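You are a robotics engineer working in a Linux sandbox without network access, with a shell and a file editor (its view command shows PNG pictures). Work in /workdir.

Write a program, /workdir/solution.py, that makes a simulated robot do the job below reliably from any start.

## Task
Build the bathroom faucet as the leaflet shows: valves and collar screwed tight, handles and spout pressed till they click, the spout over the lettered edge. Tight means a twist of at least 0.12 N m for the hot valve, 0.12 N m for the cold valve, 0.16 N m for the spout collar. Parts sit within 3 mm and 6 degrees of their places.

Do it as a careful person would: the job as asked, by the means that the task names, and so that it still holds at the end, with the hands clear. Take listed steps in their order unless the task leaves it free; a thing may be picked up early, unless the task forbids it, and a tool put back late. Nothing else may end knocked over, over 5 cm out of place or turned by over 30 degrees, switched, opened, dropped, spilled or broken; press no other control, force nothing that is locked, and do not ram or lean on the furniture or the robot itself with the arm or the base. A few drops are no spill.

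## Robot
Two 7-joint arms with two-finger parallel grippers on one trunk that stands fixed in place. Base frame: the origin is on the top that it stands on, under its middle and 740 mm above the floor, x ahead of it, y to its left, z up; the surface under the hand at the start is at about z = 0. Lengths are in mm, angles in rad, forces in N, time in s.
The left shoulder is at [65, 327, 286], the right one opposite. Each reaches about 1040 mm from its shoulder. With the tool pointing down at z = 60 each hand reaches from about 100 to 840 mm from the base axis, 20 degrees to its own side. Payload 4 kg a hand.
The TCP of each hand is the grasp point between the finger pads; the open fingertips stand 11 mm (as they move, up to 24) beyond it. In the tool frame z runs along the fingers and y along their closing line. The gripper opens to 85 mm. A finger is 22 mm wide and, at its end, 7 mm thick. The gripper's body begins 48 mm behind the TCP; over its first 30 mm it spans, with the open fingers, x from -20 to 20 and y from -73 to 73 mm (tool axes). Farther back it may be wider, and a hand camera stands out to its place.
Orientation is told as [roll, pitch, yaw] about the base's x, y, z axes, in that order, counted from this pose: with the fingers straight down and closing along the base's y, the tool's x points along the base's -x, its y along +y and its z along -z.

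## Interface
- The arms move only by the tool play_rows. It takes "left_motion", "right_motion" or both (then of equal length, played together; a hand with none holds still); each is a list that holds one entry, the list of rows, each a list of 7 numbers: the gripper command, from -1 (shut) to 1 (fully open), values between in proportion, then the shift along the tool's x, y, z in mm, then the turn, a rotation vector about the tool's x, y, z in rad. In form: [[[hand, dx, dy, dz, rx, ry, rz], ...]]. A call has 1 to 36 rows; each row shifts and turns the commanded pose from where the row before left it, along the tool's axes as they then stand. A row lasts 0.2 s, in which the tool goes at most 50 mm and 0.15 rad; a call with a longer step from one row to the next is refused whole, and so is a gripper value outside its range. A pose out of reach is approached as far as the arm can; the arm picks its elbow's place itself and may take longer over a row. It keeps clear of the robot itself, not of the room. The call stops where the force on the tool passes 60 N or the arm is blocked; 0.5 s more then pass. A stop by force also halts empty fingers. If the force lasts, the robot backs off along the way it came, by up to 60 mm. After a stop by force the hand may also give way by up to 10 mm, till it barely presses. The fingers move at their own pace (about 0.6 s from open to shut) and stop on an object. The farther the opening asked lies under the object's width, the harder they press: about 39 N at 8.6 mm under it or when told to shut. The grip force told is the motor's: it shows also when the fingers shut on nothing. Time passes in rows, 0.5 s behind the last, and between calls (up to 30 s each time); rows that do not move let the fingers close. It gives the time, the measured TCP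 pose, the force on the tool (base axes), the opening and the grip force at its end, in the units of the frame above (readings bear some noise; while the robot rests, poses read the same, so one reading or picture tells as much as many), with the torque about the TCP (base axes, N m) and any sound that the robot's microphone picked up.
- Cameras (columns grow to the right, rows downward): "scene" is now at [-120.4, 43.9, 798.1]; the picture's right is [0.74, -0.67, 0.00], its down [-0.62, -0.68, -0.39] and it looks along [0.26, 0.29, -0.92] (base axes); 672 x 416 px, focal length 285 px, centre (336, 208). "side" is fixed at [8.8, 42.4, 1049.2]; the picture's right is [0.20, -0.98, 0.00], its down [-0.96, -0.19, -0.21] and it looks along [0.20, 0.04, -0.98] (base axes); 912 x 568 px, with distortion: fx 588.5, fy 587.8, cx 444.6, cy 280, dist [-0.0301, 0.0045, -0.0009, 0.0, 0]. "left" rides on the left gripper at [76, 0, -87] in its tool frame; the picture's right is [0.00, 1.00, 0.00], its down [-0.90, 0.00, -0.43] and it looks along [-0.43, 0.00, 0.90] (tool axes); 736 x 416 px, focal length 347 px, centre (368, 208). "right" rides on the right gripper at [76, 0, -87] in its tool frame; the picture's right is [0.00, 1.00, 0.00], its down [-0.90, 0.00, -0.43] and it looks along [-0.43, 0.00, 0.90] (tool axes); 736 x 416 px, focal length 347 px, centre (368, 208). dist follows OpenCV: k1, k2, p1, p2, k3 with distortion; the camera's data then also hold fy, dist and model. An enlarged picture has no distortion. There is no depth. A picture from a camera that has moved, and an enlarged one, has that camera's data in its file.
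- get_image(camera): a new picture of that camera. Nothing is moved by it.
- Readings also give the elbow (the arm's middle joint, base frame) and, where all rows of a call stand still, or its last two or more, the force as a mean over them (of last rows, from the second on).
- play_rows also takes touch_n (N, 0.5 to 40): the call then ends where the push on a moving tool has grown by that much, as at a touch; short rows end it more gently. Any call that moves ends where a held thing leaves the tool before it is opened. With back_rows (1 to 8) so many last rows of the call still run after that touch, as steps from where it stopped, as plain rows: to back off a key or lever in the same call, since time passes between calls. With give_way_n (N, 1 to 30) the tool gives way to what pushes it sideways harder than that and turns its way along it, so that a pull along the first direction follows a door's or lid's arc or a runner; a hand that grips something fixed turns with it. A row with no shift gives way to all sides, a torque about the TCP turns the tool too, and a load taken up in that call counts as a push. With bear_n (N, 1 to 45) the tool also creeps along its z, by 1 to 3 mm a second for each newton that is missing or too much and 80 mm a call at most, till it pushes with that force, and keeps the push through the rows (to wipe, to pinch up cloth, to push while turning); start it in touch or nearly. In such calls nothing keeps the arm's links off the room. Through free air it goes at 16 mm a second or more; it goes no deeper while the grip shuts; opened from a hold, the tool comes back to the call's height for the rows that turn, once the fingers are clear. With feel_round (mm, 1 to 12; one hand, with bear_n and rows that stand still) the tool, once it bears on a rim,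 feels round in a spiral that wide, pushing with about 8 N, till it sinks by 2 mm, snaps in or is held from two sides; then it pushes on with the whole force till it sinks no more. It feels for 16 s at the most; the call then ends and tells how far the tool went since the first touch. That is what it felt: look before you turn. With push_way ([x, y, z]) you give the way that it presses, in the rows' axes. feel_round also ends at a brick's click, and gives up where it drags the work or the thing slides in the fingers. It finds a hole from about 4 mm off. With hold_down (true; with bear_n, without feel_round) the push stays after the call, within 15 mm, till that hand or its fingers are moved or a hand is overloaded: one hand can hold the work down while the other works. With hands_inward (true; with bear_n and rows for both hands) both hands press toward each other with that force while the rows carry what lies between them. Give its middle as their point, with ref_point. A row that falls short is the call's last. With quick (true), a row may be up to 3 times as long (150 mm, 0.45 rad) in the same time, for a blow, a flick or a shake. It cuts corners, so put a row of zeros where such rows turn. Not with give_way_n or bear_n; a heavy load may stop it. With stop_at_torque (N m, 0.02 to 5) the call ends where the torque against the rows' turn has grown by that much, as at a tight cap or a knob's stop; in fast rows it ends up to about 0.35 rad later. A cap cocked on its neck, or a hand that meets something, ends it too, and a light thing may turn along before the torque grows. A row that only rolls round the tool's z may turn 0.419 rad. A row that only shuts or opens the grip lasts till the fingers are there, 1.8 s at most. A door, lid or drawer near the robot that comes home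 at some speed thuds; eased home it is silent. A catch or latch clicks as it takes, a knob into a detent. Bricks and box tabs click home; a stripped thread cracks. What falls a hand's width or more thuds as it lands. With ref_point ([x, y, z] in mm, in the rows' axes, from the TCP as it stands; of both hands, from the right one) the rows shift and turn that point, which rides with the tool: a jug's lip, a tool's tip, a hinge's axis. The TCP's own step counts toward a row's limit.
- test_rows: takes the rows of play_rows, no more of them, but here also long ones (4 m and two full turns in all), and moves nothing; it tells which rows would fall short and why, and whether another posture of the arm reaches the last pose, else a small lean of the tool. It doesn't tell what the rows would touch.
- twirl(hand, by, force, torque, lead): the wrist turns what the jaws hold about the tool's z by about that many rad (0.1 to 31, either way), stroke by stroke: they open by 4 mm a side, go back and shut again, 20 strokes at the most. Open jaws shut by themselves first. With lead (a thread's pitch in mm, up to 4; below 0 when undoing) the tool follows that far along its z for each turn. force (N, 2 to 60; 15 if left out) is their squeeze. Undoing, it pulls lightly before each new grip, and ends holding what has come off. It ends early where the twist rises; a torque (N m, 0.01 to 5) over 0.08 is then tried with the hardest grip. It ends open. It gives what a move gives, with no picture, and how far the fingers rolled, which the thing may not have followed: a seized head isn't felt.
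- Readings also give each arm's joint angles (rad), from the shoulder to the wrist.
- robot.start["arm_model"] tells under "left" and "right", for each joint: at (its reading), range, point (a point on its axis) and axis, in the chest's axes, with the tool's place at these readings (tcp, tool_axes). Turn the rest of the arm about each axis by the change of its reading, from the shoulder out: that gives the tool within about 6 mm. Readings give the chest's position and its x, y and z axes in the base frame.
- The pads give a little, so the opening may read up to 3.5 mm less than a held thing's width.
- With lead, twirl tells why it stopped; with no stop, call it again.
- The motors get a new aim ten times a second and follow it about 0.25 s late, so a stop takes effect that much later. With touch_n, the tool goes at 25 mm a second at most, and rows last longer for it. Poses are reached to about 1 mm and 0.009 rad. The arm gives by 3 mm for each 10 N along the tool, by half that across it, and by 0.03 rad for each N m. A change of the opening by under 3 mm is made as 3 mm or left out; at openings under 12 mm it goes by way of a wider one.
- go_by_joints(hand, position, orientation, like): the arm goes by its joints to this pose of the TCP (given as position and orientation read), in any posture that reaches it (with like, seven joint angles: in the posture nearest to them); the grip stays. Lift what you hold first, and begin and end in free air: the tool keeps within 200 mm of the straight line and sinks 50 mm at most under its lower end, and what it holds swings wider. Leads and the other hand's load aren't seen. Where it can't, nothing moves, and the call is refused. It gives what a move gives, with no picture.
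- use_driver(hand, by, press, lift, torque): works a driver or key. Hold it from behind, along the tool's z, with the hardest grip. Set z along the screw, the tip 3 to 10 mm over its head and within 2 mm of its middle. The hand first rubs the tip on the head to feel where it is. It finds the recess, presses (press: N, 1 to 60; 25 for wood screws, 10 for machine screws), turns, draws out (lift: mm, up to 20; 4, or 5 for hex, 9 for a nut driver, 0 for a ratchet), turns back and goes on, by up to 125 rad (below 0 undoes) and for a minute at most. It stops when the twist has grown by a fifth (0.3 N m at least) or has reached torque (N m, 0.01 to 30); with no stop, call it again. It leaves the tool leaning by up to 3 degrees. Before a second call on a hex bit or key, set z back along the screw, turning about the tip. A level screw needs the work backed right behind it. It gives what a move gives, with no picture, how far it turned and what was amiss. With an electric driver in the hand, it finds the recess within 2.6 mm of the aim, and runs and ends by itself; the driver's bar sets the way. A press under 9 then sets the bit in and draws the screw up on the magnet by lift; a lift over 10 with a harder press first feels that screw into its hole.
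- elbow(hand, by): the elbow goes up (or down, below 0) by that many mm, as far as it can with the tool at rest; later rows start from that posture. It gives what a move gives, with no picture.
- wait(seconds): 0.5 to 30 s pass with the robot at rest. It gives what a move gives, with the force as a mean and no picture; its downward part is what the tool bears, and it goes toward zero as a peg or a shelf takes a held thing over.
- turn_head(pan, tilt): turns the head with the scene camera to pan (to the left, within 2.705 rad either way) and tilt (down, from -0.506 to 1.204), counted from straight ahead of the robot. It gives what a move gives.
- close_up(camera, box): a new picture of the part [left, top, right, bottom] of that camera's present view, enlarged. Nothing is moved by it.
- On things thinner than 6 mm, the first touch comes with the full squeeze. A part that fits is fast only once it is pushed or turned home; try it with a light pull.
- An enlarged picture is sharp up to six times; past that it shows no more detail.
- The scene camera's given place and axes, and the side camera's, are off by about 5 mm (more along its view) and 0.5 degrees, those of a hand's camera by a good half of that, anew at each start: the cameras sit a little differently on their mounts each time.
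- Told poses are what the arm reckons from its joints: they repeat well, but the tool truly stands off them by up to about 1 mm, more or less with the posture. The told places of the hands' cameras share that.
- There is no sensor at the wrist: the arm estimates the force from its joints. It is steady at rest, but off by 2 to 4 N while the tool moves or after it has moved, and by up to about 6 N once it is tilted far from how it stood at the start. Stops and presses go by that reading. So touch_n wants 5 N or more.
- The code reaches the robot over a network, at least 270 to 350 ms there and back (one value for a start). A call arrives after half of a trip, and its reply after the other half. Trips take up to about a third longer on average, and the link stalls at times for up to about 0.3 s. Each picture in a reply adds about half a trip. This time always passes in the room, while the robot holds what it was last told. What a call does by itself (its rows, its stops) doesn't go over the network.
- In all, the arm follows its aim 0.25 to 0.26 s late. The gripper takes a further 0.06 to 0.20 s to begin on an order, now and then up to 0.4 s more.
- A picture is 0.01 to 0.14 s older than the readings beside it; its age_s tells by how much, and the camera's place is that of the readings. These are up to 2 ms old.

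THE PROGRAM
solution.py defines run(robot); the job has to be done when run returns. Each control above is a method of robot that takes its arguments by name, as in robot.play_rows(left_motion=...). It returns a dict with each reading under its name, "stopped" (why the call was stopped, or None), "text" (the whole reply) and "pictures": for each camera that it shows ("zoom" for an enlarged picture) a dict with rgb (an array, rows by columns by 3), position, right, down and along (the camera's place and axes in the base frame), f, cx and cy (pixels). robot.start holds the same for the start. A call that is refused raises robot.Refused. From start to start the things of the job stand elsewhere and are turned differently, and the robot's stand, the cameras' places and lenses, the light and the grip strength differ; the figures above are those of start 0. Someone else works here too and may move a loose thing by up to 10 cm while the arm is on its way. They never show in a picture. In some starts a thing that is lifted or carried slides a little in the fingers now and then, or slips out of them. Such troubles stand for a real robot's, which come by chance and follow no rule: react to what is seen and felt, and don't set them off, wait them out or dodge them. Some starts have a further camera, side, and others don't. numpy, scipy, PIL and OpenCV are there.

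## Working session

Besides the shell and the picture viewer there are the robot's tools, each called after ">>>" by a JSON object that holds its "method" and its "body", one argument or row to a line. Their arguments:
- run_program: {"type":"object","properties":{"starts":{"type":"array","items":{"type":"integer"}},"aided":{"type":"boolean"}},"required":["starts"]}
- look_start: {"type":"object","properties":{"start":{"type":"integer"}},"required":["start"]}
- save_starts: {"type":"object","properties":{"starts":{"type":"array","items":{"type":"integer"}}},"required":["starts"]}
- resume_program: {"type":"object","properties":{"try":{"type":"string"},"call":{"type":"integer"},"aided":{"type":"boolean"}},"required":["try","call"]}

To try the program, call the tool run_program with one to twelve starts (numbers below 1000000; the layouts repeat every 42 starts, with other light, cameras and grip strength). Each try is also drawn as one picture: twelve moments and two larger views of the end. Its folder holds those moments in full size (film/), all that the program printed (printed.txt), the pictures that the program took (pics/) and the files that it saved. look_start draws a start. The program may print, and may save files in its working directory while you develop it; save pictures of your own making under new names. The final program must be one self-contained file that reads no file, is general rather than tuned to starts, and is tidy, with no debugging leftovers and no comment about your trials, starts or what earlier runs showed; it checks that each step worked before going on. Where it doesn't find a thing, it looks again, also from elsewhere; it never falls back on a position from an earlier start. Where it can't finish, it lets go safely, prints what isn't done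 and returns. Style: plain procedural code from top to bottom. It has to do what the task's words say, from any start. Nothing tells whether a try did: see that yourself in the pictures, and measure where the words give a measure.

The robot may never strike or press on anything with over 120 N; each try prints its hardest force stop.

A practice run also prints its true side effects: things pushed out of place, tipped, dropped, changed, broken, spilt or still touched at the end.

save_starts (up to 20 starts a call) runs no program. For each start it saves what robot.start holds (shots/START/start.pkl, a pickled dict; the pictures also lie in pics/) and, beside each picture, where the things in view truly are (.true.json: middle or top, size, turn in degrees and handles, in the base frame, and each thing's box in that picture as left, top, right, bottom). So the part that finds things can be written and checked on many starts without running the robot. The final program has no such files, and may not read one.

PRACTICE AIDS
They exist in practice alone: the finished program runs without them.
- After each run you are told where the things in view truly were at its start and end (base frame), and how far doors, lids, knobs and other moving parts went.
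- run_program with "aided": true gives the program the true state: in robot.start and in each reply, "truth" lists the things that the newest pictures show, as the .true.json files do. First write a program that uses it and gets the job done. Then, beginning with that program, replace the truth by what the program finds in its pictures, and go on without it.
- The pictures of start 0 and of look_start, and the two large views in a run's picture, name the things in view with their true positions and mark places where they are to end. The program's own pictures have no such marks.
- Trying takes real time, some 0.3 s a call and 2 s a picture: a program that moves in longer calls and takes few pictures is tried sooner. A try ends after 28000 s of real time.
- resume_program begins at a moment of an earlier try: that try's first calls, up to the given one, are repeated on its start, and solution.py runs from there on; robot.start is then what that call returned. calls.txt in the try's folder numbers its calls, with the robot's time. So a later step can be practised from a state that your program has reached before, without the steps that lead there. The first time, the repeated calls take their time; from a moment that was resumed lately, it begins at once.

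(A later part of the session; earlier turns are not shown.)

```bash
cd /workdir && cat src/00_head.py src/10_geom.py src/20_arm.py src/30_motion.py
```

```text
"""Build the bathroom faucet: valves, collar, covers, handles, plug rod, spout.

Lengths are in mm and angles in rad.  A pose is a 4 x 4 matrix in the base frame.  A part's frame
has its origin in the middle of its lower end and z along its axis.  The plate's frame lies on the
table under the middle port, with x away from the lettered edge and y toward HOT.
"""
import contextlib
import functools
import itertools
import math
import re
from types import SimpleNamespace

import cv2
import numpy as np
from scipy.spatial.transform import Rotation

HANDS = ("left", "right")
ROUND = ("hot valve", "cold valve", "collar", "first cover", "second cover", "hot handle", "cold handle", "rod")
PARTS = ROUND + ("spout",)
BLOCKS = ("spout block", "valve block")
X, Y, Z = np.eye(3)
TOOL_DOWN = np.diag([-1.0, 1.0, -1.0])
FULL_WIDTH = 85.2

# Solids of each kind of thing: (x, y, z from, z to, half length, half width, corner radius).
SOLIDS = {
    "valve": [(0, 0, 0, 12, 9.2, 9.2, 9.2), (0, 0, 12, 28, 11.9, 11.9, 11.9), (0, 0, 28, 52, 4, 4, 4)],
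    "collar": [(0, 0, 0, 26.5, 19, 19, 19)],
    "cover": [(0, 0, 0, 37.3, 20, 20, 20)],
    "handle": [(0, 0, 0, 26, 19, 19, 19)],
    "rod": [(0, 0, 0, 55, 2.5, 2.5, 2.5), (0, 0, 55, 73, 7.5, 7.5, 7.5)],
    "spout": [(0, 0, 0, 29, 7.7, 7.7, 7.7), (0, 0, 29, 35.8, 12, 12, 12), (0, 0, 35.8, 104, 7.9, 7.9, 7.9),
              (70, 0, 89, 105.7, 9.5, 9.5, 9.5)],
    "plate": [(0, 0, 0, 18, 65, 130, 0), (0, 0, 18, 38, 28, 103, 28), (38, 0, 18, 38, 15, 15, 0),
              (0, 75, 38, 52, 16, 16, 16), (0, -75, 38, 52, 16, 16, 16),
              (0, 0, 38, 60, 13.3, 13.3, 13.3), (38, 0, 38, 68, 6.5, 6.5, 6.5)],
    "valve block": [(0, 0, 0, 20, 30, 60, 0)],
    "spout block": [(0, 0, 0, 34, 45, 70, 0)],
    "leaflet": [(48, 0, 0, 297, 48, 210, 0)],
    "wall": [(500, 0, -700, 2000, 500, 3000, 0)],
}
MIDDLES = {"collar": (0, 0, 13), "handle": (0, 0, 13), "rod": (0, 0, 55), "spout": (25, 0, 90)}
# What shows in pictures: rims (x, y, z, radius), round walls (colour, x, y, z from, z to, radius) and
# rings on flat faces (colour, x, y, z, radius, facing up or down).  "tint" is red for hot and blue for cold.
RIMS = {
    "valve": [(0, 0, 0, 8.5), (0, 0, 52, 3.6), (0, 0, 28, 4), (0, 0, 12, 9.2)],
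    "collar": [(0, 0, 26.5, 10), (0, 0, 26.5, 18.1), (0, 0, 25, 8.5), (0, 0, 25.5, 19), (0, 0, 0.5, 19), (0, 0, 0, 15)],
    "cover": [(0, 0, 37.3, 5), (0, 0, 37.3, 18.5), (0, 0, 35.7, 20), (0, 0, 0.5, 20), (0, 0, 0, 17)],
    "handle": [(0, 0, 26, 10), (0, 0, 25.8, 16), (0, 0, 22.8, 19), (0, 0, 0.5, 19), (0, 0, 0, 4.5)],
    "rod": [(0, 0, 73, 5.45), (0, 0, 70.8, 7.45), (0, 0, 56.7, 7.45), (0, 0, 0, 2)],
    "spout": [(0, 0, 35.8, 12), (0, 0, 29, 12), (0, 0, 0, 7), (70, 0, 105.7, 9.5), (70, 0, 89, 9.5)],
    "plate": [(0, y, z, r) for y in (75, -75) for z, r in ((52, 10.45), (52, 15), (51, 9.45), (51, 16))]
    + [(0, 0, 60, 8.95), (0, 0, 60, 12.3), (0, 0, 59, 7.95), (0, 0, 59, 13.3), (38, 0, 68.1, 4.43), (38, 0, 68.1, 6.57)]
    + [(x, y, 19.7, 3.6) for x in (53, -53) for y in (118, -118)],
}
WALLS = {
    "valve": [("tint", 0, 0, 13, 27, 12.3), ("brass", 0, 0, 1, 12, 9.2), ("brass", 0, 0, 29, 51, 4)],
    "collar": [("black", 0, 0, 1, 25, 19)],
    "cover": [("grey", 0, 0, 1, 35, 20)],
    "handle": [("tint", 0, 0, 1, 22, 19)],
    "rod": [("grey", 0, 0, 57, 70.5, 7.45), ("grey", 0, 0, 1, 56, 2.55)],
    "spout": [("grey", 0, 0, 40, 103.7, 7.9), ("grey", 70, 0, 89, 105, 9.5), ("brass", 0, 0, 1, 28, 7.7)],
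}
FACES = {
    "valve": [("tint", 0, 0, 28, 8, 1), ("brass", 0, 0, 52, 1, 1)],
    "collar": [("black", 0, 0, 26.5, 14, 1), ("black", 0, 0, 0, 17, -1)],
    "cover": [("grey", 0, 0, 37.3, 9, 1), ("grey", 0, 0, 37.3, 15, 1), ("grey", 0, 0, 0, 18.5, -1)],
    "handle": [("tint", 0, 0, 26, 13.5, 1), ("grey", 0, 0, 26, 5, 1), ("tint", 0, 0, 0, 12, -1), ("tint", 0, 0, 0, 8, -1)],
    "rod": [("grey", 0, 0, 73, 2.5, 1)],
    "plate": [("brass", 0, 0, 60, 10.5, 1), ("brass", 0, 75, 52, 12.7, 1), ("brass", 0, -75, 52, 12.7, 1),
              ("red", -46, 75, 18, 8, 1), ("blue", -46, -75, 18, 8, 1)]
    + [("grey", x, y, 18, 6, 1) for x, y in ((-48, 0), (-35, 116), (-35, -116), (52, 95), (52, -95))],
    "valve block": [("wood", 0, y, 20, 24, 1) for y in (-30, 30)],
    "spout block": [("wood", x, y, 34, 12, 1) for x in (-27, 27) for y in (-52, 0, 52)],
    "leaflet": [("grey", 0.505 * z, y, z, 1, 1) for z in (12, 130, 250) for y in (0, -195, -100, 100, 195)]
    + [("table", -30, y, 0, 10, 1) for y in (-170, -60, 60, 170)],
}
HUES = {"red": (2, 15), "blue": (215, 20), "brass": (42, 22), "wood": (31, 14)}
# How finely each kind of thing is looked for (mm), and in how many headings.
GRAINS = {"valve": (3, 24), "collar": (3, 16), "cover": (3, 16), "handle": (3, 16), "rod": (2.5, 48), "spout": (4, 48),
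          "plate": (7, 72), "valve block": (5, 36), "spout block": (5, 48), "leaflet": (12, 90)}
LEAFLET_LEAN, HEX_CORNER, BEND_MIDDLE, BEND_RADIUS = 0.468, 13.4, (35, 0, 103.7), 35
MAST_FOOT = [(0, 0, 0, 45, 50, 50, 50), (0, 0, 45, 125, 40, 35, 20), (-15, 0, 92, 125, 85, 28, 10)]
HEAD = [(-60, 0, 680, 900, 150, 150, 140)]

# Where a part is gripped: height on its axis, width there, lowest height for a fingertip, how far the
# tool may be off its axis when it is fitted, and whether it can be stood on the table.
GRIPS = {kind: SimpleNamespace(height=h, width=w, lowest=low, slant=slant, stands=stands)
         for kind, h, w, low, slant, stands in [
             ("valve", 20, 26.5, 7, 1.25, False), ("collar", 16, 38, 6, 0.3, True), ("cover", 24, 40, 14, 0.55, True),
             ("handle", 16, 38, 6, 0.55, True), ("rod", 66, 15, 56, 1.0, False), ("spout", 108, 16, 98, 1.0, False),
             ("lying spout", 78, 16, 50, 1.0, False)]}
# Where a part goes in the plate's frame: x, y, and the height of its lower end where it enters, where it
# comes to rest by itself, and where it is home.
SEATS = {name: SimpleNamespace(x=x, y=y, entry=entry, rest=rest, home=home) for name, x, y, entry, rest, home in [
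    ("hot valve", 0, 75, 52, 46, 40), ("cold valve", 0, -75, 52, 46, 40), ("collar", 0, 0, 60, 46, 38),
    ("first cover", 0, 75, 92, 38, 38), ("second cover", 0, -75, 92, 38, 38), ("hot handle", 0, 75, 92, 78, 77),
    ("cold handle", 0, -75, 92, 78, 77), ("rod", 38, 0, 68, 38, 38), ("spout", 0, 0, 64, 37.6, 36.3)]}
PITCHES, TWIST = {"valve": 1.5, "collar": 2.0}, 0.35
# The robot keeps these balls of the hand off its own mast and feet, whatever the opening.
GUARD = np.array([(0, 48, 4, 9), (0, -48, 4, 9), (0, 60, -40, 21), (0, -60, -40, 21), (0, 45, -70, 30),
                  (0, -45, -70, 30), (80, 0, -99, 23), (0, 0, -120, 56), (0, 0, -190, 56)], float)
TURNS = np.arange(24) * math.pi / 12
LEANS = (0, 0.79, -0.79, 0.26, -0.26, 0.52, -0.52, 0.66, -0.66, 0.92, -0.92)
HOVER, JAW_ROOM, SURE = 60.0, 11.0, 0.4
PARKED = np.array([0, -0.35, 0, 0.9, 0, 1.3, 1.57])

MOUNT = np.array([[0, -0.90283, -0.43001, 76.3], [1, 0, 0, 0], [0, -0.43001, 0.90283, -86.8], [0, 0, 0, 1]])

S = SimpleNamespace()


class Trouble(Exception):
    """A step did not work out."""


# ---------------------------------------------------------------- geometry

def unit(v):
    v = np.asarray(v, float)
    return v / np.maximum(np.linalg.norm(v, axis=-1, keepdims=True), 1e-9)


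def rot(vector):
    return cv2.Rodrigues(np.asarray(vector, float))[0]


def rotvec(matrix):
    return Rotation.from_matrix(matrix).as_rotvec()


def frame(at=(0, 0, 0), axes=None):
    pose = np.eye(4)
    pose[:3, 3] = at
    if axes is not None:
        pose[:3, :3] = axes
    return pose


def flat(x, y, yaw=0.0, z=0.0):
    return frame((x, y, z), rot(Z * yaw))


def inverse(pose):
    return frame(-pose[:3, :3].T @ pose[:3, 3], pose[:3, :3].T)


def apply(pose, points):
    return np.asarray(points, float) @ pose[:3, :3].T + pose[:3, 3]


def moved(pose, shift):
    return frame(shift) @ pose


def turned(pose, vector, about):
    """The pose turned by a rotation vector about a point, both in the base frame."""
    return frame(about) @ frame(axes=rot(vector)) @ frame(-np.asarray(about, float)) @ pose


def heading(vector):
    return math.atan2(vector[1], vector[0])


def wrap(angle):
    return (angle + math.pi) % (2 * math.pi) - math.pi


def angle_between(a, b):
    return math.acos(float(np.clip(unit(a) @ unit(b), -1, 1)))


def turn_onto(a, b):
    """The shortest rotation vector that takes direction a to direction b."""
    return unit(np.cross(a, b)) * angle_between(a, b)


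def gap(a, b):
    """Distance and angle between two poses."""
    return np.linalg.norm(a[:3, 3] - b[:3, 3]), np.linalg.norm(rotvec(a[:3, :3].T @ b[:3, :3]))


def placed(pose, solids):
    return [(pose @ frame((x, y, (z0 + z1) / 2)), (hx, hy, (z1 - z0) / 2, r))
            for x, y, z0, z1, hx, hy, r in solids]


def rod_between(a, b, radius):
    axes = rot(turn_onto(Z, b - a + [1e-6, 0, 0]))
    return frame((a + b) / 2, axes), (radius, radius, np.linalg.norm(b - a) / 2, radius)


def distance(solids, points):
    """Signed distance from each point to the nearest solid."""
    flat_points = np.asarray(points, float).reshape(-1, 3)
    best = np.full(len(flat_points), 100.0)
    for pose, (hx, hy, hz, r) in solids:
        offset = flat_points - pose[:3, 3]
        near = np.flatnonzero((np.abs(offset) < np.abs(pose[:3, :3]) @ (hx, hy, hz) + 100).all(1))
        q = np.abs(offset[near] @ pose[:3, :3]) - (hx - r, hy - r, hz)
        side = np.hypot(*np.maximum(q[:, :2], 0).T) + np.minimum(q[:, :2].max(1), 0) - r
        d = np.hypot(np.maximum(side, 0), np.maximum(q[:, 2], 0)) + np.minimum(np.maximum(side, q[:, 2]), 0)
        best[near] = np.minimum(best[near], d)
    return best.reshape(np.shape(points)[:-1])


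def kind_of(name):
    return name if name in SOLIDS else name.split()[-1]


def middle_of(name, pose):
    return pose[..., :3, 3] + pose[..., :3, :3] @ MIDDLES.get(kind_of(name), (0, 0, 20))


def solids_of(name, pose):
    if name == "leaflet":
        pose = pose @ frame(axes=rot(Y * LEAFLET_LEAN))
    bend = [apply(pose, BEND_MIDDLE + BEND_RADIUS * (X * math.cos(a) + Z * math.sin(a)))
            for a in np.linspace(0, math.pi, 8) if name == "spout"]
    return placed(pose, SOLIDS[kind_of(name)]) + [rod_between(a, b, 7.3) for a, b in zip(bend, bend[1:])]


def things_about(skip=()):
    return [s for name, pose in S.things.items() if name not in skip for s in solids_of(name, pose)]


# ---------------------------------------------------------------- the arms: kinematics and clearance

def arm_model(hand):
    """Joint axes and tool of one arm with all joints at zero, in the base frame."""
    told = S.robot.start["arm_model"][hand]
    pose = frame(S.robot.start["chest position"], np.array(S.robot.start["chest axes"]).T)
    points, axes = [], []
    for at, point, axis in zip(told["at"], told["point"], told["axis"]):
        points.append(apply(pose, point))
        axes.append(pose[:3, :3] @ unit(axis))
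        pose = pose @ turned(np.eye(4), -at * unit(axis), point)
    points, axes = np.array(points), np.array(axes)
    tool = pose @ frame(told["tcp"], np.array(told["tool_axes"]).T)
    tool[:3, :3] = Rotation.from_matrix(tool[:3, :3]).as_matrix()
    limits = np.array(told["range"]) + np.outer([0.12, 0.1, 0.12, 0.04, 0.12, 0.06, 0.1], [1, -1])
    limits[3, 0] = 0.18
    return SimpleNamespace(points=points, axes=axes, tool=tool, limits=limits, signs=np.sign(axes.sum(1)),
                           shoulder=np.r_[points[0, :2], points[1, 2]], upper=points[3, 2] - points[1, 2],
                           fore=points[5, 2] - points[3, 2], wrist=tool[2, 3] - points[5, 2])


def forward(hand, q):
    """Tool poses, joint places and joint axes for rows of joint angles."""
    arm = S.arms[hand]
    q = np.atleast_2d(q)
    pose = np.tile(np.eye(4), (len(q), 1, 1))
    points, axes = [], []
    for point, axis, angle in zip(arm.points, arm.axes, q.T):
        points.append(pose[:, :3, :3] @ point + pose[:, :3, 3])
        axes.append(pose[:, :3, :3] @ axis)
        step = np.tile(np.eye(4), (len(q), 1, 1))
        step[:, :3, :3] = Rotation.from_rotvec(np.outer(angle, axis)).as_matrix()
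        step[:, :3, 3] = point - step[:, :3, :3] @ point
        pose = pose @ step
    return pose @ arm.tool, np.stack(points, 1), np.stack(axes, 1)


def polish(hand, q, poses, rounds=3):
    """Newton steps that bring rows of joint angles to their poses; also tells which got there."""
    for last in [False] * rounds + [True]:
        tool, points, axes = forward(hand, q)
        miss = np.c_[(poses[:, :3, 3] - tool[:, :3, 3]) / 300,
                     rotvec(poses[:, :3, :3] @ tool[:, :3, :3].transpose(0, 2, 1))]
        if last:
            limits = S.arms[hand].limits
            return q, (np.abs(miss).max(1) < 0.004) & ((q > limits[:, 0]) & (q < limits[:, 1])).all(1)
        jac = np.concatenate([np.cross(axes, tool[:, None, :3, 3] - points) / 300, axes], 2)
        pull = np.linalg.solve(jac.transpose(0, 2, 1) @ jac + 1e-4 * np.eye(6), miss[..., None])
        q = q + np.clip((jac @ pull)[..., 0], -0.4, 0.4)


def zyz(matrices, sign):
    b = sign * np.arccos(np.clip(matrices[:, 2, 2], -1, 1))
    a = np.arctan2(sign * matrices[:, 1, 2], sign * matrices[:, 0, 2])
    c = np.arctan2(sign * matrices[:, 2, 1], -sign * matrices[:, 2, 0])
    return np.c_[a, b, c]


def in_reach(hand, poses):
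    """A quick test by the distance from shoulder to wrist."""
    arm = S.arms[hand]
    span = np.linalg.norm(poses[..., :3, 3] - arm.wrist * poses[..., :3, 2] - arm.shoulder, axis=-1)
    most, least = np.sqrt(arm.upper ** 2 + arm.fore ** 2 + 2 * arm.upper * arm.fore * np.cos(arm.limits[3]))
    return (span > least) & (span < most)


def postures(hand, pose):
    """Joint angles that put the tool at the pose, with the elbow up or swung a little aside."""
    arm = S.arms[hand]
    if not in_reach(hand, pose):
        return np.zeros((0, 7))
    reach = pose[:3, 3] - arm.wrist * pose[:3, 2] - arm.shoulder
    span, along = np.linalg.norm(reach), unit(reach)
    lift = math.acos((arm.upper ** 2 + span ** 2 - arm.fore ** 2) / (2 * arm.upper * span))
    up = unit(Z - along * along[2])
    swing = np.array([0.01, -0.3, 0.3, -0.6, 0.6, -0.9, 0.9])[:, None]
    upper = math.cos(lift) * along + math.sin(lift) * (np.cos(swing) * up + np.sin(swing) * np.cross(along, up))
    fore = unit(reach - arm.upper * upper)
    hinge = unit(np.cross(upper, fore))
    upper_axes = np.stack([np.cross(hinge, upper), hinge, upper], 2)
    fore_axes = np.stack([np.cross(hinge, fore), hinge, fore], 2)
    bend = np.arccos((upper * fore).sum(1))
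    wrist = fore_axes.transpose(0, 2, 1) @ pose[:3, :3] @ arm.tool[:3, :3].T
    q = np.vstack([np.c_[zyz(upper_axes, s), bend, zyz(wrist, w)] for s in (1, -1) for w in (1, -1)])
    q, ok = polish(hand, q * arm.signs, np.tile(pose, (len(q), 1, 1)))
    return q[ok]


def fingertip(width):
    """How far the fingertips stand beyond the TCP at this opening."""
    return math.sqrt(57 ** 2 - (width / 2 - 5.2) ** 2) - 32.4


def hand_balls(width):
    """Balls (x, y, z, radius) in the tool frame that cover the hand, a safety margin included."""
    a, tip = width / 2, fingertip(width)
    finger = [(x, a + 3.7, tip - back, 4.4) for x in (-7.3, 0, 7.3) for back in (3.7, 10, 17, 25, 33)]
    finger += [(x, a + y, tip - 0.3, 0.5) for x in (-10.7, 10.7) for y in (0.5, 7)]
    for x in (-10, 10):
        finger += [(x, a + 18, tip - 49, 14), (x, a + 4, tip - 50, 11), (0.6 * x, a / 2 + 39, -55, 14),
                   (0.6 * x, 60, tip - 98, 15), (x, a / 2 + 14, -52, 12)]
    body = [(0, y, -68, 24) for y in (-24, 0, 24)]
    body += [(0, 0, z, 46) for z in (-105, -135, -165, -195, -230)] + [(0, 0, -270, 58), (0, 0, -310, 62)]
    body += [(-42, 0, -100, 29), (80, 0, -99, 25), (50, 0, -115, 16)] + [(58, y, -152, 24) for y in (-28, 0, 28)]
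    return np.array(finger + [(x, -y, z, r) for x, y, z, r in finger] + body)


def load_balls(name, in_tool):
    """Balls in the tool frame that cover a held part."""
    return np.array([(*apply(pose, (0, 0, z)), 1.1 * r) for pose, (_, _, half, r) in solids_of(name, in_tool)
                     for z in np.linspace(-1, 1, int(2 * half / max(r, 6)) + 2) * max(half - 0.6 * r, 0)])


def arm_solids(hand, posture):
    tool, points, _ = forward(hand, posture)
    chain = [S.arms[hand].shoulder, points[0, 3], points[0, 5], apply(tool[0], (0, 0, -160))]
    return [rod_between(a, b, 52) for a, b in zip(chain, chain[1:])] + placed(tool[0], [(15, 0, -170, 25, 82, 75, 40)])


def trunk_solids():
    solids = placed(np.eye(4), MAST_FOOT) + [rod_between(np.array([0, 0, 110]), np.array([-150, 0, 690]), 30)]
    for arm in S.arms.values():
        x, y, z = arm.shoulder
        solids += placed(np.eye(4), [(x, y, 0, z, 47, 47, 47), (x, y, z - 70, z + 50, 62, 62, 62)])
    return solids


def other(hand):
    return HANDS[hand == "left"]


def robot_about(hand, posture=None):
    """Trunk, head and the whole other arm, as it stands or in the given posture."""
    posture = joints(other(hand)) if posture is None else posture
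    return trunk_solids() + placed(np.eye(4), HEAD) + arm_solids(other(hand), posture)


def tool_clearance(poses, balls, solids):
    """The least gap between the balls and the solids or the table, for each tool pose."""
    at, guard = (poses[:, None, :3, 3] + b[:, :3] @ poses[:, :3, :3].transpose(0, 2, 1) for b in (balls, GUARD))
    return np.minimum((np.minimum(distance(solids, at), at[..., 2]) - balls[:, 3]).min(1),
                      (distance(S.posts, guard) - GUARD[:, 3]).min(1))


def arm_clearance(hand, q, balls, solids):
    """The same for rows of joint angles, in two columns: for the links and for the hand."""
    tool, points, _ = forward(hand, q)
    shoulder, elbow, wrist = S.arms[hand].shoulder, points[:, 3], points[:, 5]
    links = [shoulder + t * (elbow - shoulder) for t in np.linspace(0.42, 1, 5)]
    links += [elbow + t * (wrist - elbow) for t in np.linspace(0.2, 1, 5)]
    links = np.stack(links, 1)
    free = (np.minimum(distance(solids, links), links[..., 2]) - 66).min(1)
    at = tool[:, None, :3, 3] + balls[:, :3] @ tool[:, :3, :3].transpose(0, 2, 1) - shoulder
    upper = unit(elbow - shoulder)[:, None]
    t = np.clip((at * upper).sum(2, keepdims=True), 0, S.arms[hand].upper)
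    own = (np.linalg.norm(at - t * upper, axis=2) - balls[:, 3] - 52).min(1)
    return np.c_[free, np.minimum(own, tool_clearance(tool, balls, solids))]


def between(a, b, step=25.0, turn=0.2):
    """Poses along the straight way from a to b, without a."""
    far, angle = gap(a, b)
    n = max(1, math.ceil(far / step), math.ceil(angle / turn))
    vector = rotvec(a[:3, :3].T @ b[:3, :3])
    return [frame(a[:3, 3] + t * (b[:3, 3] - a[:3, 3]), a[:3, :3] @ rot(t * vector)) for t in np.arange(1, n + 1) / n]


def best_posture(hand, poses, balls, solids):
    """The best posture at the first pose from which the tool can follow the others, with its cost."""
    q = start = postures(hand, poses[0])
    if not len(q):
        return None
    arm = S.arms[hand]
    free, slack = arm_clearance(hand, q, balls, solids).min(1), np.full(len(q), 0.4)
    for pose in [p for a, b in zip(poses, poses[1:]) for p in between(a, b, 25, 0.3)]:
        q, ok = polish(hand, q, np.tile(pose, (len(q), 1, 1)))
        free = np.where(ok, np.minimum(free, arm_clearance(hand, q, balls, solids).min(1)), -1)
        slack = np.minimum(slack, np.minimum(q - arm.limits[:, 0], arm.limits[:, 1] - q).min(1))
    if free.max() < 0:
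        return None
    height = forward(hand, start)[1][:, 3, 2]
    cost = (0.15 * np.abs(start - joints(hand)).max(1) + 0.1 * np.abs(start[:, [2, 4]]).sum(1) + 2 * (0.4 - slack)
            + (height.max() - height) / 300 + (start[:, 5] < 0) + 1 / (1 + np.maximum(free, 0)) + 100 * (free < 0))
    return start[cost.argmin()], cost.min()


def joint_line(a, b, step=0.03):
    return np.linspace(a, b, max(2, math.ceil(np.abs(b - a).max() / step) + 1))


def route(hand, goal, balls, solids):
    """Postures that lead clear of everything from the present one to the goal."""
    start = joints(hand)
    ends = arm_clearance(hand, np.array([start, goal]), balls, solids)

    def clear(path):
        q = np.vstack([joint_line(a, b) for a, b in zip(path, path[1:])])
        tcp = forward(hand, q)[0][:, :3, 3]
        need = np.minimum(ends[0, 1] - 1 + 0.15 * np.linalg.norm(tcp - tcp[0], axis=1),
                          ends[1, 1] - 1 + 0.15 * np.linalg.norm(tcp - tcp[-1], axis=1))
        links, fingers = arm_clearance(hand, q, balls, solids).T
        return (links > min(0, *ends[:, 0]) - 2).all() and (fingers > np.minimum(need, 14)).all()

    def raised(q, rise):
        pose = forward(hand, q)[0][0]
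        for at in between(pose, moved(pose, Z * rise)):
            (q,), ok = polish(hand, q[None], at[None], 2)
        return [q] if ok[0] else []

    middle = (start + goal) / 2
    ways = [[]]
    for rise in (40, 90, 160, 240):
        ways += [raised(middle, rise), raised(start, rise), raised(goal, rise), raised(start, rise) + raised(goal, rise)]
    for way in ways:
        if clear([start, *way, goal]):
            return [*way, goal]
    for attempt in range(250):
        way = [middle * [1, 0.3, 0.7, 0, 0.7, 0, 1] + [0, 0, 0, 1.3, 0, 1.3, 0] + S.random.uniform(-0.6, 0.6, 7)]
        way[0] = np.clip(way[0], *S.arms[hand].limits.T)
        if attempt % 2:
            way = raised(start, 90) + way + raised(goal, 90)
        if clear([start, *way, goal]):
            return [*way, goal]
    raise Trouble(f"no free way for the {hand} arm")


# ---------------------------------------------------------------- moving

def call(control, **arguments):
    reply = getattr(S.robot, control)(**arguments)
    if "left_position" in reply:
        S.now = reply
    S.clicks += len(re.findall("heard:.*(?:snap|click)", reply["text"]))
    return reply


def joints(hand):
    return np.array(S.now[hand + "_joint angles"], float)


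def opening(hand):
    return S.now[hand + "_gripper_width"]


def force(hand):
    return np.array(S.now[hand + "_force"], float)


def tool_pose(hand):
    return frame(S.now[hand + "_position"],
                 Rotation.from_euler("xyz", S.now[hand + "_orientation"]).as_matrix() @ TOOL_DOWN)


def rows_through(hand, poses, step=45.0, turn=0.13):
    rows, at = [], S.aim[hand]
    for goal in poses:
        for pose in between(at, goal, step, turn):
            change = inverse(at) @ pose
            rows.append([S.grip[hand], *change[:3, 3].tolist(), *rotvec(change[:3, :3]).tolist()])
            at = pose
    return rows


def play(hand, rows, **options):
    """Play rows and keep track of the commanded pose; returns the last reply."""
    for first in range(0, len(rows), 36):
        reply = call("play_rows", **{hand + "_motion": [rows[first:first + 36]]}, **options)
        for row in rows[first:first + 36]:
            S.aim[hand] = S.aim[hand] @ frame(row[1:4], rot(row[4:]))
        far, angle = gap(S.aim[hand], tool_pose(hand))
        if reply["stopped"] or "bear_n" in options or far > 6 or angle > 0.06:
            S.aim[hand] = tool_pose(hand)
        if reply["stopped"]:
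            break
    return reply


def glide(hand, *poses, step=45.0, turn=0.13, **options):
    """Move the tool straight through the poses."""
    return play(hand, rows_through(hand, poses, step, turn), **options)


def set_opening(hand, width):
    S.grip[hand] = float(np.clip(2 * width / FULL_WIDTH - 1, -1, 1))
    return play(hand, [[S.grip[hand], 0, 0, 0, 0, 0, 0]])


def present_balls(hand):
    balls = hand_balls(opening(hand))
    if S.held and S.held.hand == hand:
        balls = np.vstack([balls, load_balls(S.held.name, S.held.in_tool)])
    return balls


def travel(hand, goal):
    """Go by the joints, round everything known, to a posture."""
    for posture in route(hand, goal, present_balls(hand), things_about() + robot_about(hand)):
        hop(hand, posture)


def hop(hand, posture, splits=3):
    start = joints(hand)
    if np.abs(posture - start).max() < 0.004:
        return
    way = forward(hand, joint_line(start, posture, 0.1))[0]
    tcp = way[:, :3, 3]
    bulge = np.linalg.norm(tcp - np.linspace(tcp[0], tcp[-1], len(tcp)), axis=1).max()
    if not splits or (bulge < 130 and tcp[:, 2].min() > min(tcp[0, 2], tcp[-1, 2]) - 35):
        try:
            reply = call("go_by_joints", hand=hand, position=tcp[-1].tolist(), like=posture.tolist(),
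                         orientation=Rotation.from_matrix(way[-1, :3, :3] @ TOOL_DOWN).as_euler("xyz").tolist())
        except S.robot.Refused as refusal:
            if not splits:
                raise Trouble(f"the {hand} arm can't go there: {refusal}")
        else:
            S.aim[hand] = tool_pose(hand) if reply["stopped"] else way[-1]
            if reply["stopped"]:
                raise Trouble(f"the {hand} arm was stopped: {reply['stopped']}")
            return
    hop(hand, (start + posture) / 2, splits - 1)
    hop(hand, posture, splits - 1)


def park(hand):
    """Hold the arm up and back, out of the other's way and out of the head camera's view."""
    if not parked(hand):
        travel(hand, np.r_[PARKED[:6], math.copysign(PARKED[6], joints(hand)[6])])


def parked(hand):
    return np.abs(joints(hand) - PARKED)[:6].max() < 0.1


def go(stance):
    """Make room for the arm and bring it to the first pose of a planned way."""
    park(other(stance.hand))
    travel(stance.hand, stance.posture)


def begin(robot):
    S.robot, S.now, S.held, S.clicks = robot, robot.start, None, 0
    S.things, S.last_seen, S.plates, S.toppled, S.done = {}, {}, {}, set(), []
    S.random = np.random.default_rng(0)
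    S.arms = {hand: arm_model(hand) for hand in HANDS}
    S.posts = placed(np.eye(4), [(0, 0, -50, 720, 33, 33, 33)]
                     + [(*arm.shoulder[:2], -50, 290, 54, 54, 54) for arm in S.arms.values()])
    S.offsets = {hand: [] for hand in HANDS}
    S.mount = {hand: MOUNT for hand in HANDS}
    S.aim = {hand: tool_pose(hand) for hand in HANDS}
    S.grip = {hand: 1.0 for hand in HANDS}
```

```bash
cd /workdir && cat src/40_sight.py src/45_find.py
```

```text
# ---------------------------------------------------------------- pictures and outlines

def view_of(picture):
    axes = Rotation.from_matrix(np.c_[picture["right"], picture["down"], picture["along"]]).as_matrix()
    return SimpleNamespace(pose=frame(picture["position"], axes), f=picture["f"], rgb=picture["rgb"], maps={},
                           middle=np.array([picture["cx"], picture["cy"]]) - 0.5, hiding=[],
                           clear=np.ones(picture["rgb"].shape[:2], np.uint8),
                           soft=cv2.GaussianBlur(picture["rgb"].astype(np.float32), (0, 0), 0.9))


def project(view, points):
    seen = (points - view.pose[:3, 3]) @ view.pose[:3, :3]
    return view.middle + view.f * seen[..., :2] / np.maximum(seen[..., 2:], 1.0)


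def rays(view, pixels):
    seen = (np.asarray(pixels, float) - view.middle) / view.f
    return unit(np.concatenate([seen, np.ones_like(seen[..., :1])], -1) @ view.pose[:3, :3].T)


def in_picture(view, pixels, margin=3):
    return ((pixels > margin) & (pixels < np.array(view.rgb.shape[1::-1]) - 1 - margin)).all(-1)


def snap(camera, point=None, radius=None):
    """A new picture, enlarged to show a ball about a point if one is given, and what of the robot is in it."""
    if point is None:
        view = view_of(call("get_image", camera=camera)["pictures"][camera])
    else:
        lens = S.robot.start["pictures"][camera]
        size = np.array(lens["rgb"].shape[1::-1], float)
        seen = apply(inverse(S.head if camera == "scene" else tool_pose(camera) @ S.mount[camera]), point)
        depth = max(seen[2], 40)
        half = size / 2 * np.clip(2 * radius * lens["f"] / depth / size[1], 1 / 6, 1)
        middle = np.clip((lens["cx"], lens["cy"]) + lens["f"] * seen[:2] / depth, half, size - half)
        view = view_of(call("close_up", camera=camera, box=np.r_[middle - half, middle + half].tolist())["pictures"]["zoom"])
    view.hiding = trunk_solids()
    for hand in HANDS:
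        view.hiding += arm_solids(hand, joints(hand))[:2 if hand == camera else None]
    if camera == "scene":
        S.head = view.pose
    else:
        # The told place of a hand's camera is steadier than the tool's reading, but stands off it a little.
        tool = view.pose @ inverse(MOUNT)
        S.offsets[camera].append(S.now[camera + "_position"] - tool[:3, 3])
        view.tool = S.aim[camera] = moved(tool, np.mean(S.offsets[camera][:6], 0))
        view.pose = view.tool @ S.mount[camera]
        view.hiding += finger_solids(view.tool, opening(camera))
    S.log(camera, view)  # DEBUG
    return view


def ring(middle, radius, axes=(X, Y), span=2 * math.pi, step=2.2):
    count = max(12, int(radius * span / step))
    a = span * (np.arange(count)[:, None] + 0.5) / count
    return (middle + radius * (np.cos(a) * axes[0] + np.sin(a) * axes[1]), np.cos(a) * axes[1] - np.sin(a) * axes[0])


def line(a, b, step=2.2):
    a, b = np.array(a, float), np.array(b, float)
    count = max(2, int(np.linalg.norm(b - a) / step))
    return a + (b - a) * (np.arange(count)[:, None] + 0.5) / count, np.tile(unit(b - a), (count, 1))


def oblong(x0, x1, y0, y1, z, step=4.0):
    corners = [(x0, y0, z), (x1, y0, z), (x1, y1, z), (x0, y1, z)]
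    return [line(corners[k - 1], corners[k], step) for k in range(4)]


def bars(kind):
    """A thing's round bars: colour, points and tangents along the middle, radius."""
    found = [(colour, *line((x, y, z0), (x, y, z1)), r) for colour, x, y, z0, z1, r in WALLS.get(kind, ())]
    return found + [("grey", *ring(BEND_MIDDLE, BEND_RADIUS, (X, Z), math.pi, 3), 7.9)] * (kind == "spout")


@functools.cache
def edges(kind, rough=False):
    """Points, tangents and offsets of a thing's edges; the side of a bar is offset from its middle."""
    curves = [ring((x, y, z), r) for x, y, z, r in RIMS.get(kind, ())]
    if kind == "plate":
        curves += oblong(-56, -36, 50, 100, 18.2) + oblong(-56, -36, -100, -50, 18.2)
        curves += oblong(-65, 65, -130, 130, 17, 1.5) * rough
    if kind == "valve":
        corners = [rot(Z * k * math.pi / 3) @ X * HEX_CORNER for k in range(6)]
        curves += [line(corners[k - 1] + Z * z, corners[k] + Z * z, 3) for k in range(6) for z in (12, 28)]
        curves += [line(corner + Z * 12, corner + Z * 28, 3) for corner in corners]
    if kind.endswith("block"):
        _, _, _, top, hx, hy, _ = SOLIDS[kind][0]
        curves += oblong(-hx, hx, -hy, hy, top)
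    if kind == "leaflet":
        slope = rot(Y * (LEAFLET_LEAN - math.pi / 2)).T
        curves += [(points @ slope, along @ slope) for points, along in oblong(0, 297, -210, 210, 0, 8)]
    curves = [(points, along, 0 * points[:, :1]) for points, along in curves]
    curves += [(points, along, 0 * points[:, :1] + side) for colour, points, along, r in bars(kind)
               for side in (r, -r) if (kind, colour) != ("valve", "tint")]
    return [np.vstack(part)[::1 + rough * sum(map(len, part)) // 70] for part in zip(*curves)]


def outline(kind, eye):
    """Points and tangents along a thing's edges in its own frame, as seen from the eye."""
    points, along, offset = edges(kind)
    across = unit(np.cross(along, eye - points))
    toward = np.cross(across, along)
    share = np.minimum(np.abs(offset) / np.maximum(((eye - points) * toward).sum(1, keepdims=True), 1), 0.9)
    return points + np.abs(offset) * share * toward + offset * np.sqrt(1 - share ** 2) * across, along


def unhidden(points, eye, solids):
    """Which points the eye sees past the solids."""
    steps = np.array([1.2, 2.5, 4.5, 7, 10, 14, 19, 25, 32, 40, 50, 62, 76, 92])[:, None, None]
    return distance(solids, points + steps * unit(eye - points)).min(0) > -0.45


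def finger_solids(tool, width):
    tip = fingertip(width)
    return placed(tool, [(0, s * (width / 2 + dy), tip - z0, tip - z1, hx, hy, 0) for s in (1, -1)
                         for dy, z0, z1, hx, hy in ((3.7, 40, 0, 12, 4.2), (14, 75, 36, 19, 15))])


def find_edges(view, points, tangents, reach):
    """For each model point: the nearest edge across its curve, the normal there, a weight, and pixels per mm."""
    pixels = project(view, points)
    along = unit(project(view, points + 0.2 * tangents) - pixels)
    normal = along[:, ::-1] * (1, -1)
    scale = view.f / np.maximum((points - view.pose[:3, 3]) @ view.pose[:3, 2], 1)
    most = int(np.clip(reach * np.median(scale), 3, 80)) + 1
    steps = np.arange(-most - 1, most + 2)
    profile = 0
    for aside in (-1.5, 0, 1.5):
        at = (pixels[:, None] + steps[:, None] * normal[:, None] + aside * along[:, None]).astype(np.float32)
        profile = profile + cv2.remap(view.soft, at, None, cv2.INTER_LINEAR, borderMode=cv2.BORDER_REPLICATE) / 3
    slope = np.linalg.norm(profile[:, 2:] - profile[:, :-2], axis=2) / 2
    peaks = (slope[:, 1:-1] >= slope[:, 2:]) & (slope[:, 1:-1] >= slope[:, :-2])
    merit = peaks * np.sqrt(slope[:, 1:-1]) * np.exp(-0.5 * (steps[2:-2] / (0.7 * most)) ** 2)
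    best, each = merit.argmax(1) + 1, np.arange(len(points))
    a, b, c = slope[each, best - 1], slope[each, best], slope[each, best + 1]
    offset = np.clip(steps[1:-1][best] + 0.5 * (a - c) / np.minimum(a - 2 * b + c, -1e-6), -most, most)
    weight = in_picture(view, pixels) * (merit.max(1) > 0) * np.clip((b - 1.5) / 5, 0, 1)
    return pixels + normal * offset[:, None], normal, weight, scale


def nudge(x):
    return frame(x[:3], rot(x[3:6]))


def fit(name, views, pose, spread, reaches=(3, 2, 1.2, 0.8, 0.5), screens=(), mount_spread=None):
    """Lay a thing's outline on the edges in the views.

    The pose may change by about `spread` (shift along and turn about the base axes); with mount_spread the
    camera may move on its mount too.  Gives the pose, the share of the outline that lies on edges, and the
    camera's move."""
    kind = kind_of(name)
    spread = np.r_[spread, np.zeros(6) if mount_spread is None else mount_spread]
    free, x = np.flatnonzero(spread), np.zeros(12)
    pivot = middle_of(name, pose)

    def state(x):
        return (moved(turned(pose, x[3:6], pivot), x[:3]),
                [SimpleNamespace(**{**vars(view), "pose": view.pose @ nudge(x[6:])}) for view in views])

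    def misses(x):
        now, cameras = state(x)
        return np.concatenate([((project(camera, apply(now, points)) - at) * normal).sum(1) / scale
                               for camera, (points, at, normal, _, scale) in zip(cameras, matches)])

    for reach in reaches:
        now, cameras = state(x)
        matches, whole = [], 0
        for camera in cameras:
            eye = camera.pose[:3, 3]
            points, tangents = outline(kind, apply(inverse(now), eye))
            at = apply(now, points)
            seen = unhidden(at, eye, solids_of(name, now))
            whole += seen.sum()
            seen &= unhidden(at, eye, screens) & (look_up(camera, camera.clear, project(camera, at))[1] > 0)
            seen[0] |= not seen.any()
            points, tangents = points[seen], tangents[seen]
            matches.append((points, *find_edges(camera, apply(now, points), tangents @ now[:3, :3].T, reach)))
        miss, sure = misses(x), np.concatenate([match[3] for match in matches])
        slopes = np.stack([(misses(x + 1e-3 * spread[k] * np.eye(12)[k]) - miss) * 1e3 for k in free], 1)
        step = np.zeros(len(free))
        for tight in (1, 0.6, 0.4, 0.3, 0.3):
            weight = sure / (1 + ((miss + slopes @ step) / (tight * reach)) ** 2) ** 2 / (0.4 * reach + 0.3) ** 2
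            step = -np.linalg.solve(slopes.T @ (slopes * weight[:, None]) + np.eye(len(free)),
                                    slopes.T @ (weight * miss) + x[free] / spread[free])
        x[free] += step * spread[free]
    close = np.abs(miss + slopes @ step) < 0.3 + 0.25 / np.concatenate([match[4] for match in matches])
    S.trace = [(camera, apply(state(x)[0], match[0])) for camera, match in zip(state(x)[1], matches)]  # DEBUG
    return SimpleNamespace(pose=state(x)[0], match=(close * sure).sum() / max(len(sure), 0.6 * whole),
                           mount=nudge(x[6:]))


# ---------------------------------------------------------------- finding things in a picture

def ramp(x, low, high):
    return np.clip((x - low) / (high - low), 0, 1)


def colour_map(view, colour):
    """How well each pixel fits a colour, from 0 to 1."""
    if colour not in view.maps:
        hue, saturation, value = cv2.split(cv2.cvtColor(view.soft, cv2.COLOR_RGB2HSV))
        red, green, blue = cv2.split(view.soft + 4)
        table = ramp(1 - (red + blue) / (2 * green), 0.06, 0.13)
        plain = (1 - table) * ramp(saturation, 0.5, 0.35)
        if colour in HUES:
            middle, width = HUES[colour]
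            fits = ramp(np.abs((hue - middle + 180) % 360 - 180), width + 4, width - 4) * ramp(saturation, 0.24, 0.36)
        elif colour == "table":
            fits = table * (hue > 70) * (hue < 175) * (saturation < 0.5)
        elif colour == "black":
            fits = np.maximum(ramp(value, 45, 30), plain * ramp(value, 120, 80))
        else:
            fits = plain * ramp(value, 35, 60)
        view.maps[colour] = fits
    return view.maps[colour]


def edge_field(view, blur):
    """The doubled direction of the edges near each pixel, of length 1 where there is one clear edge."""
    blur = 1.3 ** round(math.log(max(blur, 0.8), 1.3))
    if blur not in view.maps:
        soft = cv2.GaussianBlur(view.soft, (0, 0), 0.35 * blur)
        gx, gy = (cv2.Sobel(soft, -1, k, 1 - k) / 8 for k in (1, 0))
        xx, yy, xy = (cv2.GaussianBlur(g.sum(2), (0, 0), 0.7 * blur) for g in (gx * gx, gy * gy, gx * gy))
        view.maps[blur] = np.dstack([yy - xx, -2 * xy]) / (xx + yy + 40 / blur ** 1.3)[..., None]
    return view.maps[blur]


def cover_up(view, solids):
    """Note which pixels are not taken up by these solids."""
    clear = np.ones(view.rgb.shape[:2], np.uint8)
    a = (np.arange(12)[:, None] + 0.5) * math.pi / 6
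    around = np.c_[np.cos(a), np.sin(a)]
    for pose, (hx, hy, hz, r) in solids:
        rim = np.sign(around) * (hx - r, hy - r) + r * around
        points = apply(pose, [(x, y, z) for x, y in rim for z in np.linspace(-hz, hz, 7)])
        points = points[(points - view.pose[:3, 3]) @ view.pose[:3, 2] > 15]
        if len(points) > 2:
            cv2.fillConvexPoly(clear, cv2.convexHull(project(view, points).astype(np.int32)), 0)
    view.clear = clear
    return view


def look_up(view, image, pixels):
    """The image's values at the pixels, and which of them are in clear sight."""
    x, y = (np.clip(pixels[..., k] + 0.5, 0, n - 1).astype(int) for k, n in enumerate(view.clear.shape[::-1]))
    return image[y, x], view.clear[y, x] * in_picture(view, pixels, 1)


@functools.cache
def patches(name):
    """Coloured points on a thing: colour, points, the axes of their faces or bars, radius of the bar."""
    kind = kind_of(name)
    found = [(colour, ring((x, y, z), r, step=99)[0][::2], np.tile(Z * way, (6, 1)), 0)
             for colour, x, y, z, r, way in FACES.get(kind, ())]
    found += [(colour, points[1::2], along[1::2], r) for colour, points, along, r in bars(kind)]
    tint = "red" if name.startswith("hot") else "blue"
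    return [(tint if colour == "tint" else colour, *rest) for colour, *rest in found]


def upper_patches(name, poses):
    """For each patch: its colour, its points at each pose, and which of them face up."""
    for colour, points, axes, radius in patches(name):
        rise = poses[:, 2, :3] @ axes.T
        at = poses[:, None, :3, 3] + points @ poses[:, :3, :3].transpose(0, 2, 1) + 0.8 * radius * Z
        yield colour, at, np.abs(rise) < 0.6 if radius else rise > 0.6


def colour_score(name, view, poses):
    """How well the colours of the upper faces fit, for each pose; it falls where much is out of sight."""
    sums = {}
    for colour, at, upper in upper_patches(name, poses):
        fits, seen = look_up(view, colour_map(view, colour), project(view, at))
        sums[colour] = sums.get(colour, 0) + np.array([fits * seen * upper, seen * upper, upper]).sum(2)
    fits, seen, upper = np.array(list(sums.values())).transpose(1, 0, 2)
    return (fits / np.maximum(seen, 0.6 * upper + 1e-6)).sum(0) / np.maximum((upper > 0).sum(0), 1)


def edge_score(name, view, poses, grain, curves=None):
    """How well the edges run as the thing's would, for each pose."""
    points, along, offset = curves or edges(kind_of(name), True)
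    seen = (inverse(view.pose) @ poses).transpose(0, 2, 1)
    points, along = seen[:, None, 3, :3] + points @ seen[:, :3, :3], along @ seen[:, :3, :3]
    depth = np.maximum(points[..., 2:], 1)
    along = unit(along[..., :2] - along[..., 2:] * points[..., :2] / depth)
    pixels = view.middle + view.f * (points[..., :2] + offset * along[..., ::-1] * (1, -1)) / depth
    field, seen = look_up(view, edge_field(view, 0.6 * grain * view.f / np.median(depth)), pixels)
    x, y = along.transpose(2, 0, 1)
    fits = (field[..., 0] * (x * x - y * y) + field[..., 1] * 2 * x * y) * seen
    return fits.sum(1) / np.maximum(seen.sum(1), 0.7 * seen.shape[1])


def attitudes(name, toppled):
    """Poses over the origin in which the thing is set out, and those in which it may lie after a fall."""
    kind = kind_of(name)
    headings = [flat(0, 0, a) for a in np.arange(GRAINS[kind][1]) * 2 * math.pi / GRAINS[kind][1]]
    if kind not in GRIPS:
        return headings
    grip = GRIPS[kind]
    middle, on_side = frame((0, 0, -grip.height)), frame((0, 0, grip.width / 2 - (kind == "valve") * 1.7))
    if kind == "spout":
        rolls = [frame((0, 0, 10.5), rot(X * a)) @ middle for a in (math.pi / 2, -math.pi / 2)]
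        return [turn @ pose for turn in headings for pose in [frame(Z * 5)] + rolls * toppled]
    lying = [turn @ on_side @ frame(axes=rot(Y * (math.pi / 2 - 0.08 * (kind == "rod")))) @ middle for turn in headings]
    if kind == "valve":
        return [flat(0, 0, a) for a in (0, 0.35, 0.7)] * toppled + lying
    if kind == "rod":
        return [frame(Z * 4)] + lying * toppled
    return [np.eye(4)] + ([frame(Z * SOLIDS[kind][0][3], rot(X * math.pi))] + lying) * toppled


def guesses(name, view, within):
    """Poses at which the thing's colours fit the picture; `within` tells at which points it may be."""
    grain, found, spots = GRAINS[kind_of(name)][0], [], {}
    eye = view.pose[:3, 3]
    for pose in attitudes(name, name in S.toppled):
        colour, at = next((c, at[upper]) for c, at, upper in upper_patches(name, pose[None]) if upper.any())
        anchor = at[len(at) // 2]
        key = colour, round(anchor[2])
        if key not in spots:
            step = max(1, int(0.5 * grain * view.f / max(eye[2], 100)))
            fits = cv2.dilate(colour_map(view, colour), np.ones((2 * step + 1,) * 2)) * view.clear
            ways = rays(view, np.argwhere(fits[::step, ::step] > 0.5)[:, ::-1] * step)
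            ways = ways[ways[:, 2] < -0.3]
            points = grain * np.unique(((eye + ways * (anchor[2] - eye[2]) / ways[:, 2:])[:, :2] / grain).round(), axis=0)
            spots[key] = points[within(np.c_[points, np.full(len(points), anchor[2])])]
        poses = np.tile(pose, (len(spots[key]), 1, 1))
        poses[:, :2, 3] += spots[key] - anchor[:2]
        fits = colour_score(name, view, poses)
        found.append((poses[fits > 0.55], fits[fits > 0.55]))
    poses, fits = (np.concatenate(part) for part in zip(*found))
    best = np.argsort(-fits)[:12000]
    return poses[best], fits[best]


def shortlist(name, poses, scores, count):
    """The best poses that differ from each other."""
    marks = poses[:, None, :3, 3] + np.array([(0, 0, 0), (0, 0, 30), (0, 30 * (name not in ROUND), 0)]) @ poses[:, :3, :3].transpose(0, 2, 1)
    chosen = []
    while len(chosen) < count and len(scores) and scores.max() > 0.1:
        chosen.append(poses[scores.argmax()])
        scores = scores * (np.abs(marks - marks[scores.argmax()]).max((1, 2)) > 3 * GRAINS[kind_of(name)][0])
    return chosen


def shown_edges(name, view, pose):
    """The edges that the thing does not hide by itself at this pose."""
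    kind, eye = kind_of(name), view.pose[:3, 3]
    if kind == "plate":
        return edges(kind, True)
    seen = np.flatnonzero(unhidden(apply(pose, outline(kind, apply(inverse(pose), eye))[0]), eye, solids_of(name, pose)))
    return [part[seen[::1 + len(seen) // 110]] for part in edges(kind)]


def shake(name, view, pose, spread, grain, on_table=True):
    """Improve a rough pose by trying many near it, ever closer.

    A thing on the table is judged by its colours too, and it rises along the line of sight."""
    curves, pivot = shown_edges(name, view, pose), middle_of(name, pose)
    sight = view.pose[:3, 3] - pivot
    slope = on_table * (sight / sight[2] - Z)
    mean, spread = np.zeros(6), np.array(spread, float)
    for blur in (1.3, 1, 0.8, 0.6, 0.5):
        steps = mean + spread * S.random.normal(size=(150, 6)) * (np.arange(150) > 0)[:, None]
        poses = np.tile(np.eye(4), (len(steps), 1, 1))
        poses[:, :3, :3] = Rotation.from_rotvec(steps[:, 3:]).as_matrix()
        poses[:, :3, 3] = pivot + steps[:, :3] + steps[:, 2:3] * slope
        poses = poses @ moved(pose, -pivot)
        scores = edge_score(name, view, poses, blur * grain, curves)
        if on_table:
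            scores *= colour_score(name, view, poses)
        best = steps[np.argsort(-scores)[:10]]
        mean, spread = best.mean(0), 0.7 * best.std(0) + 0.25 * spread
    return poses[scores.argmax()]


def judge(name, view, found):
    """Give a fit its quality, from 0 to 1, by its edges and colours."""
    found.colour = colour_score(name, view, found.pose[None])[0]
    found.edge = edge_score(name, view, found.pose[None], 0.5 * GRAINS[kind_of(name)][0],
                            shown_edges(name, view, found.pose))[0]
    found.quality = (found.match + found.edge) / 2 * ramp(found.colour, 0.35, 0.85)
    return found


def settle(name, view, pose):
    """Fit a rough pose to the picture: resting flat if that fits, else also raised or leaning."""
    grain, headings = GRAINS[kind_of(name)]
    turn = (name not in ROUND or "valve" in name or abs(pose[2, 2]) < 0.95) * 3 / headings
    screens, fits = things_about([name, "wall"]), []
    for rise, tilt in [(0, 0), (3, 0.2), (10, 0.25)][:3 if name in S.toppled else 2 if "valve" in name[-5:] else 1]:
        spread = np.array([grain, grain, rise + 0.5, tilt, tilt, turn])
        rough = shake(name, view, pose, spread, grain)
        found = judge(name, view, fit(name, [view], rough, spread, (0.6 * grain, 1.2, 0.8, 0.5), screens))
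        if rise:
            found.quality -= 0.3 * tilt + ((load_balls(name, found.pose) @ (0, 0, 1, -0.9)).min() < -5)
        fits.append(found)
        if found.quality > 0.55:
            break
    return max(fits, key=lambda found: found.quality)


def spot(name, view, within):
    """The best fit of the thing in the picture, clear of the other things, or None."""
    tall = [s for thing in ("leaflet", "spout") if thing != name and thing in S.things for s in solids_of(thing, S.things[thing])]
    cover_up(view, view.hiding + tall)
    poses, scores = guesses(name, view, within)
    keep = possible(name, poses)
    poses, scores = poses[keep], scores[keep]
    for k in range(0, len(poses), 3000):
        scores[k:k + 3000] *= edge_score(name, view, poses[k:k + 3000], GRAINS[kind_of(name)][0])
    fits = [settle(name, view, pose) for pose in shortlist(name, poses, scores, 6 if name in S.toppled else 3)]
    best = max((f for f in fits if possible(name, f.pose[None])[0]), key=lambda found: found.quality, default=None)
    S.log(name, view, best)  # DEBUG
    return best


def possible(name, poses):
    """Which poses are not taken by another thing; rod and spout stand only in their block."""
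    others = things_about([name, "wall"] + (["plate", *BLOCKS] if name in PARTS else list(PARTS)))
    free = distance(others, middle_of(name, poses)) > 7
    if name in ("rod", "spout") and "spout block" in S.things:
        in_block = distance(solids_of("spout block", S.things["spout block"]), poses[:, :3, 3] + 12 * Z) < 0
        free &= in_block | (poses[:, 2, 2] < 0.9)
    if name == "leaflet":
        free &= poses[:, :3, 0] @ S.things["plate"][:3, 0] > 0.7
    return free
```

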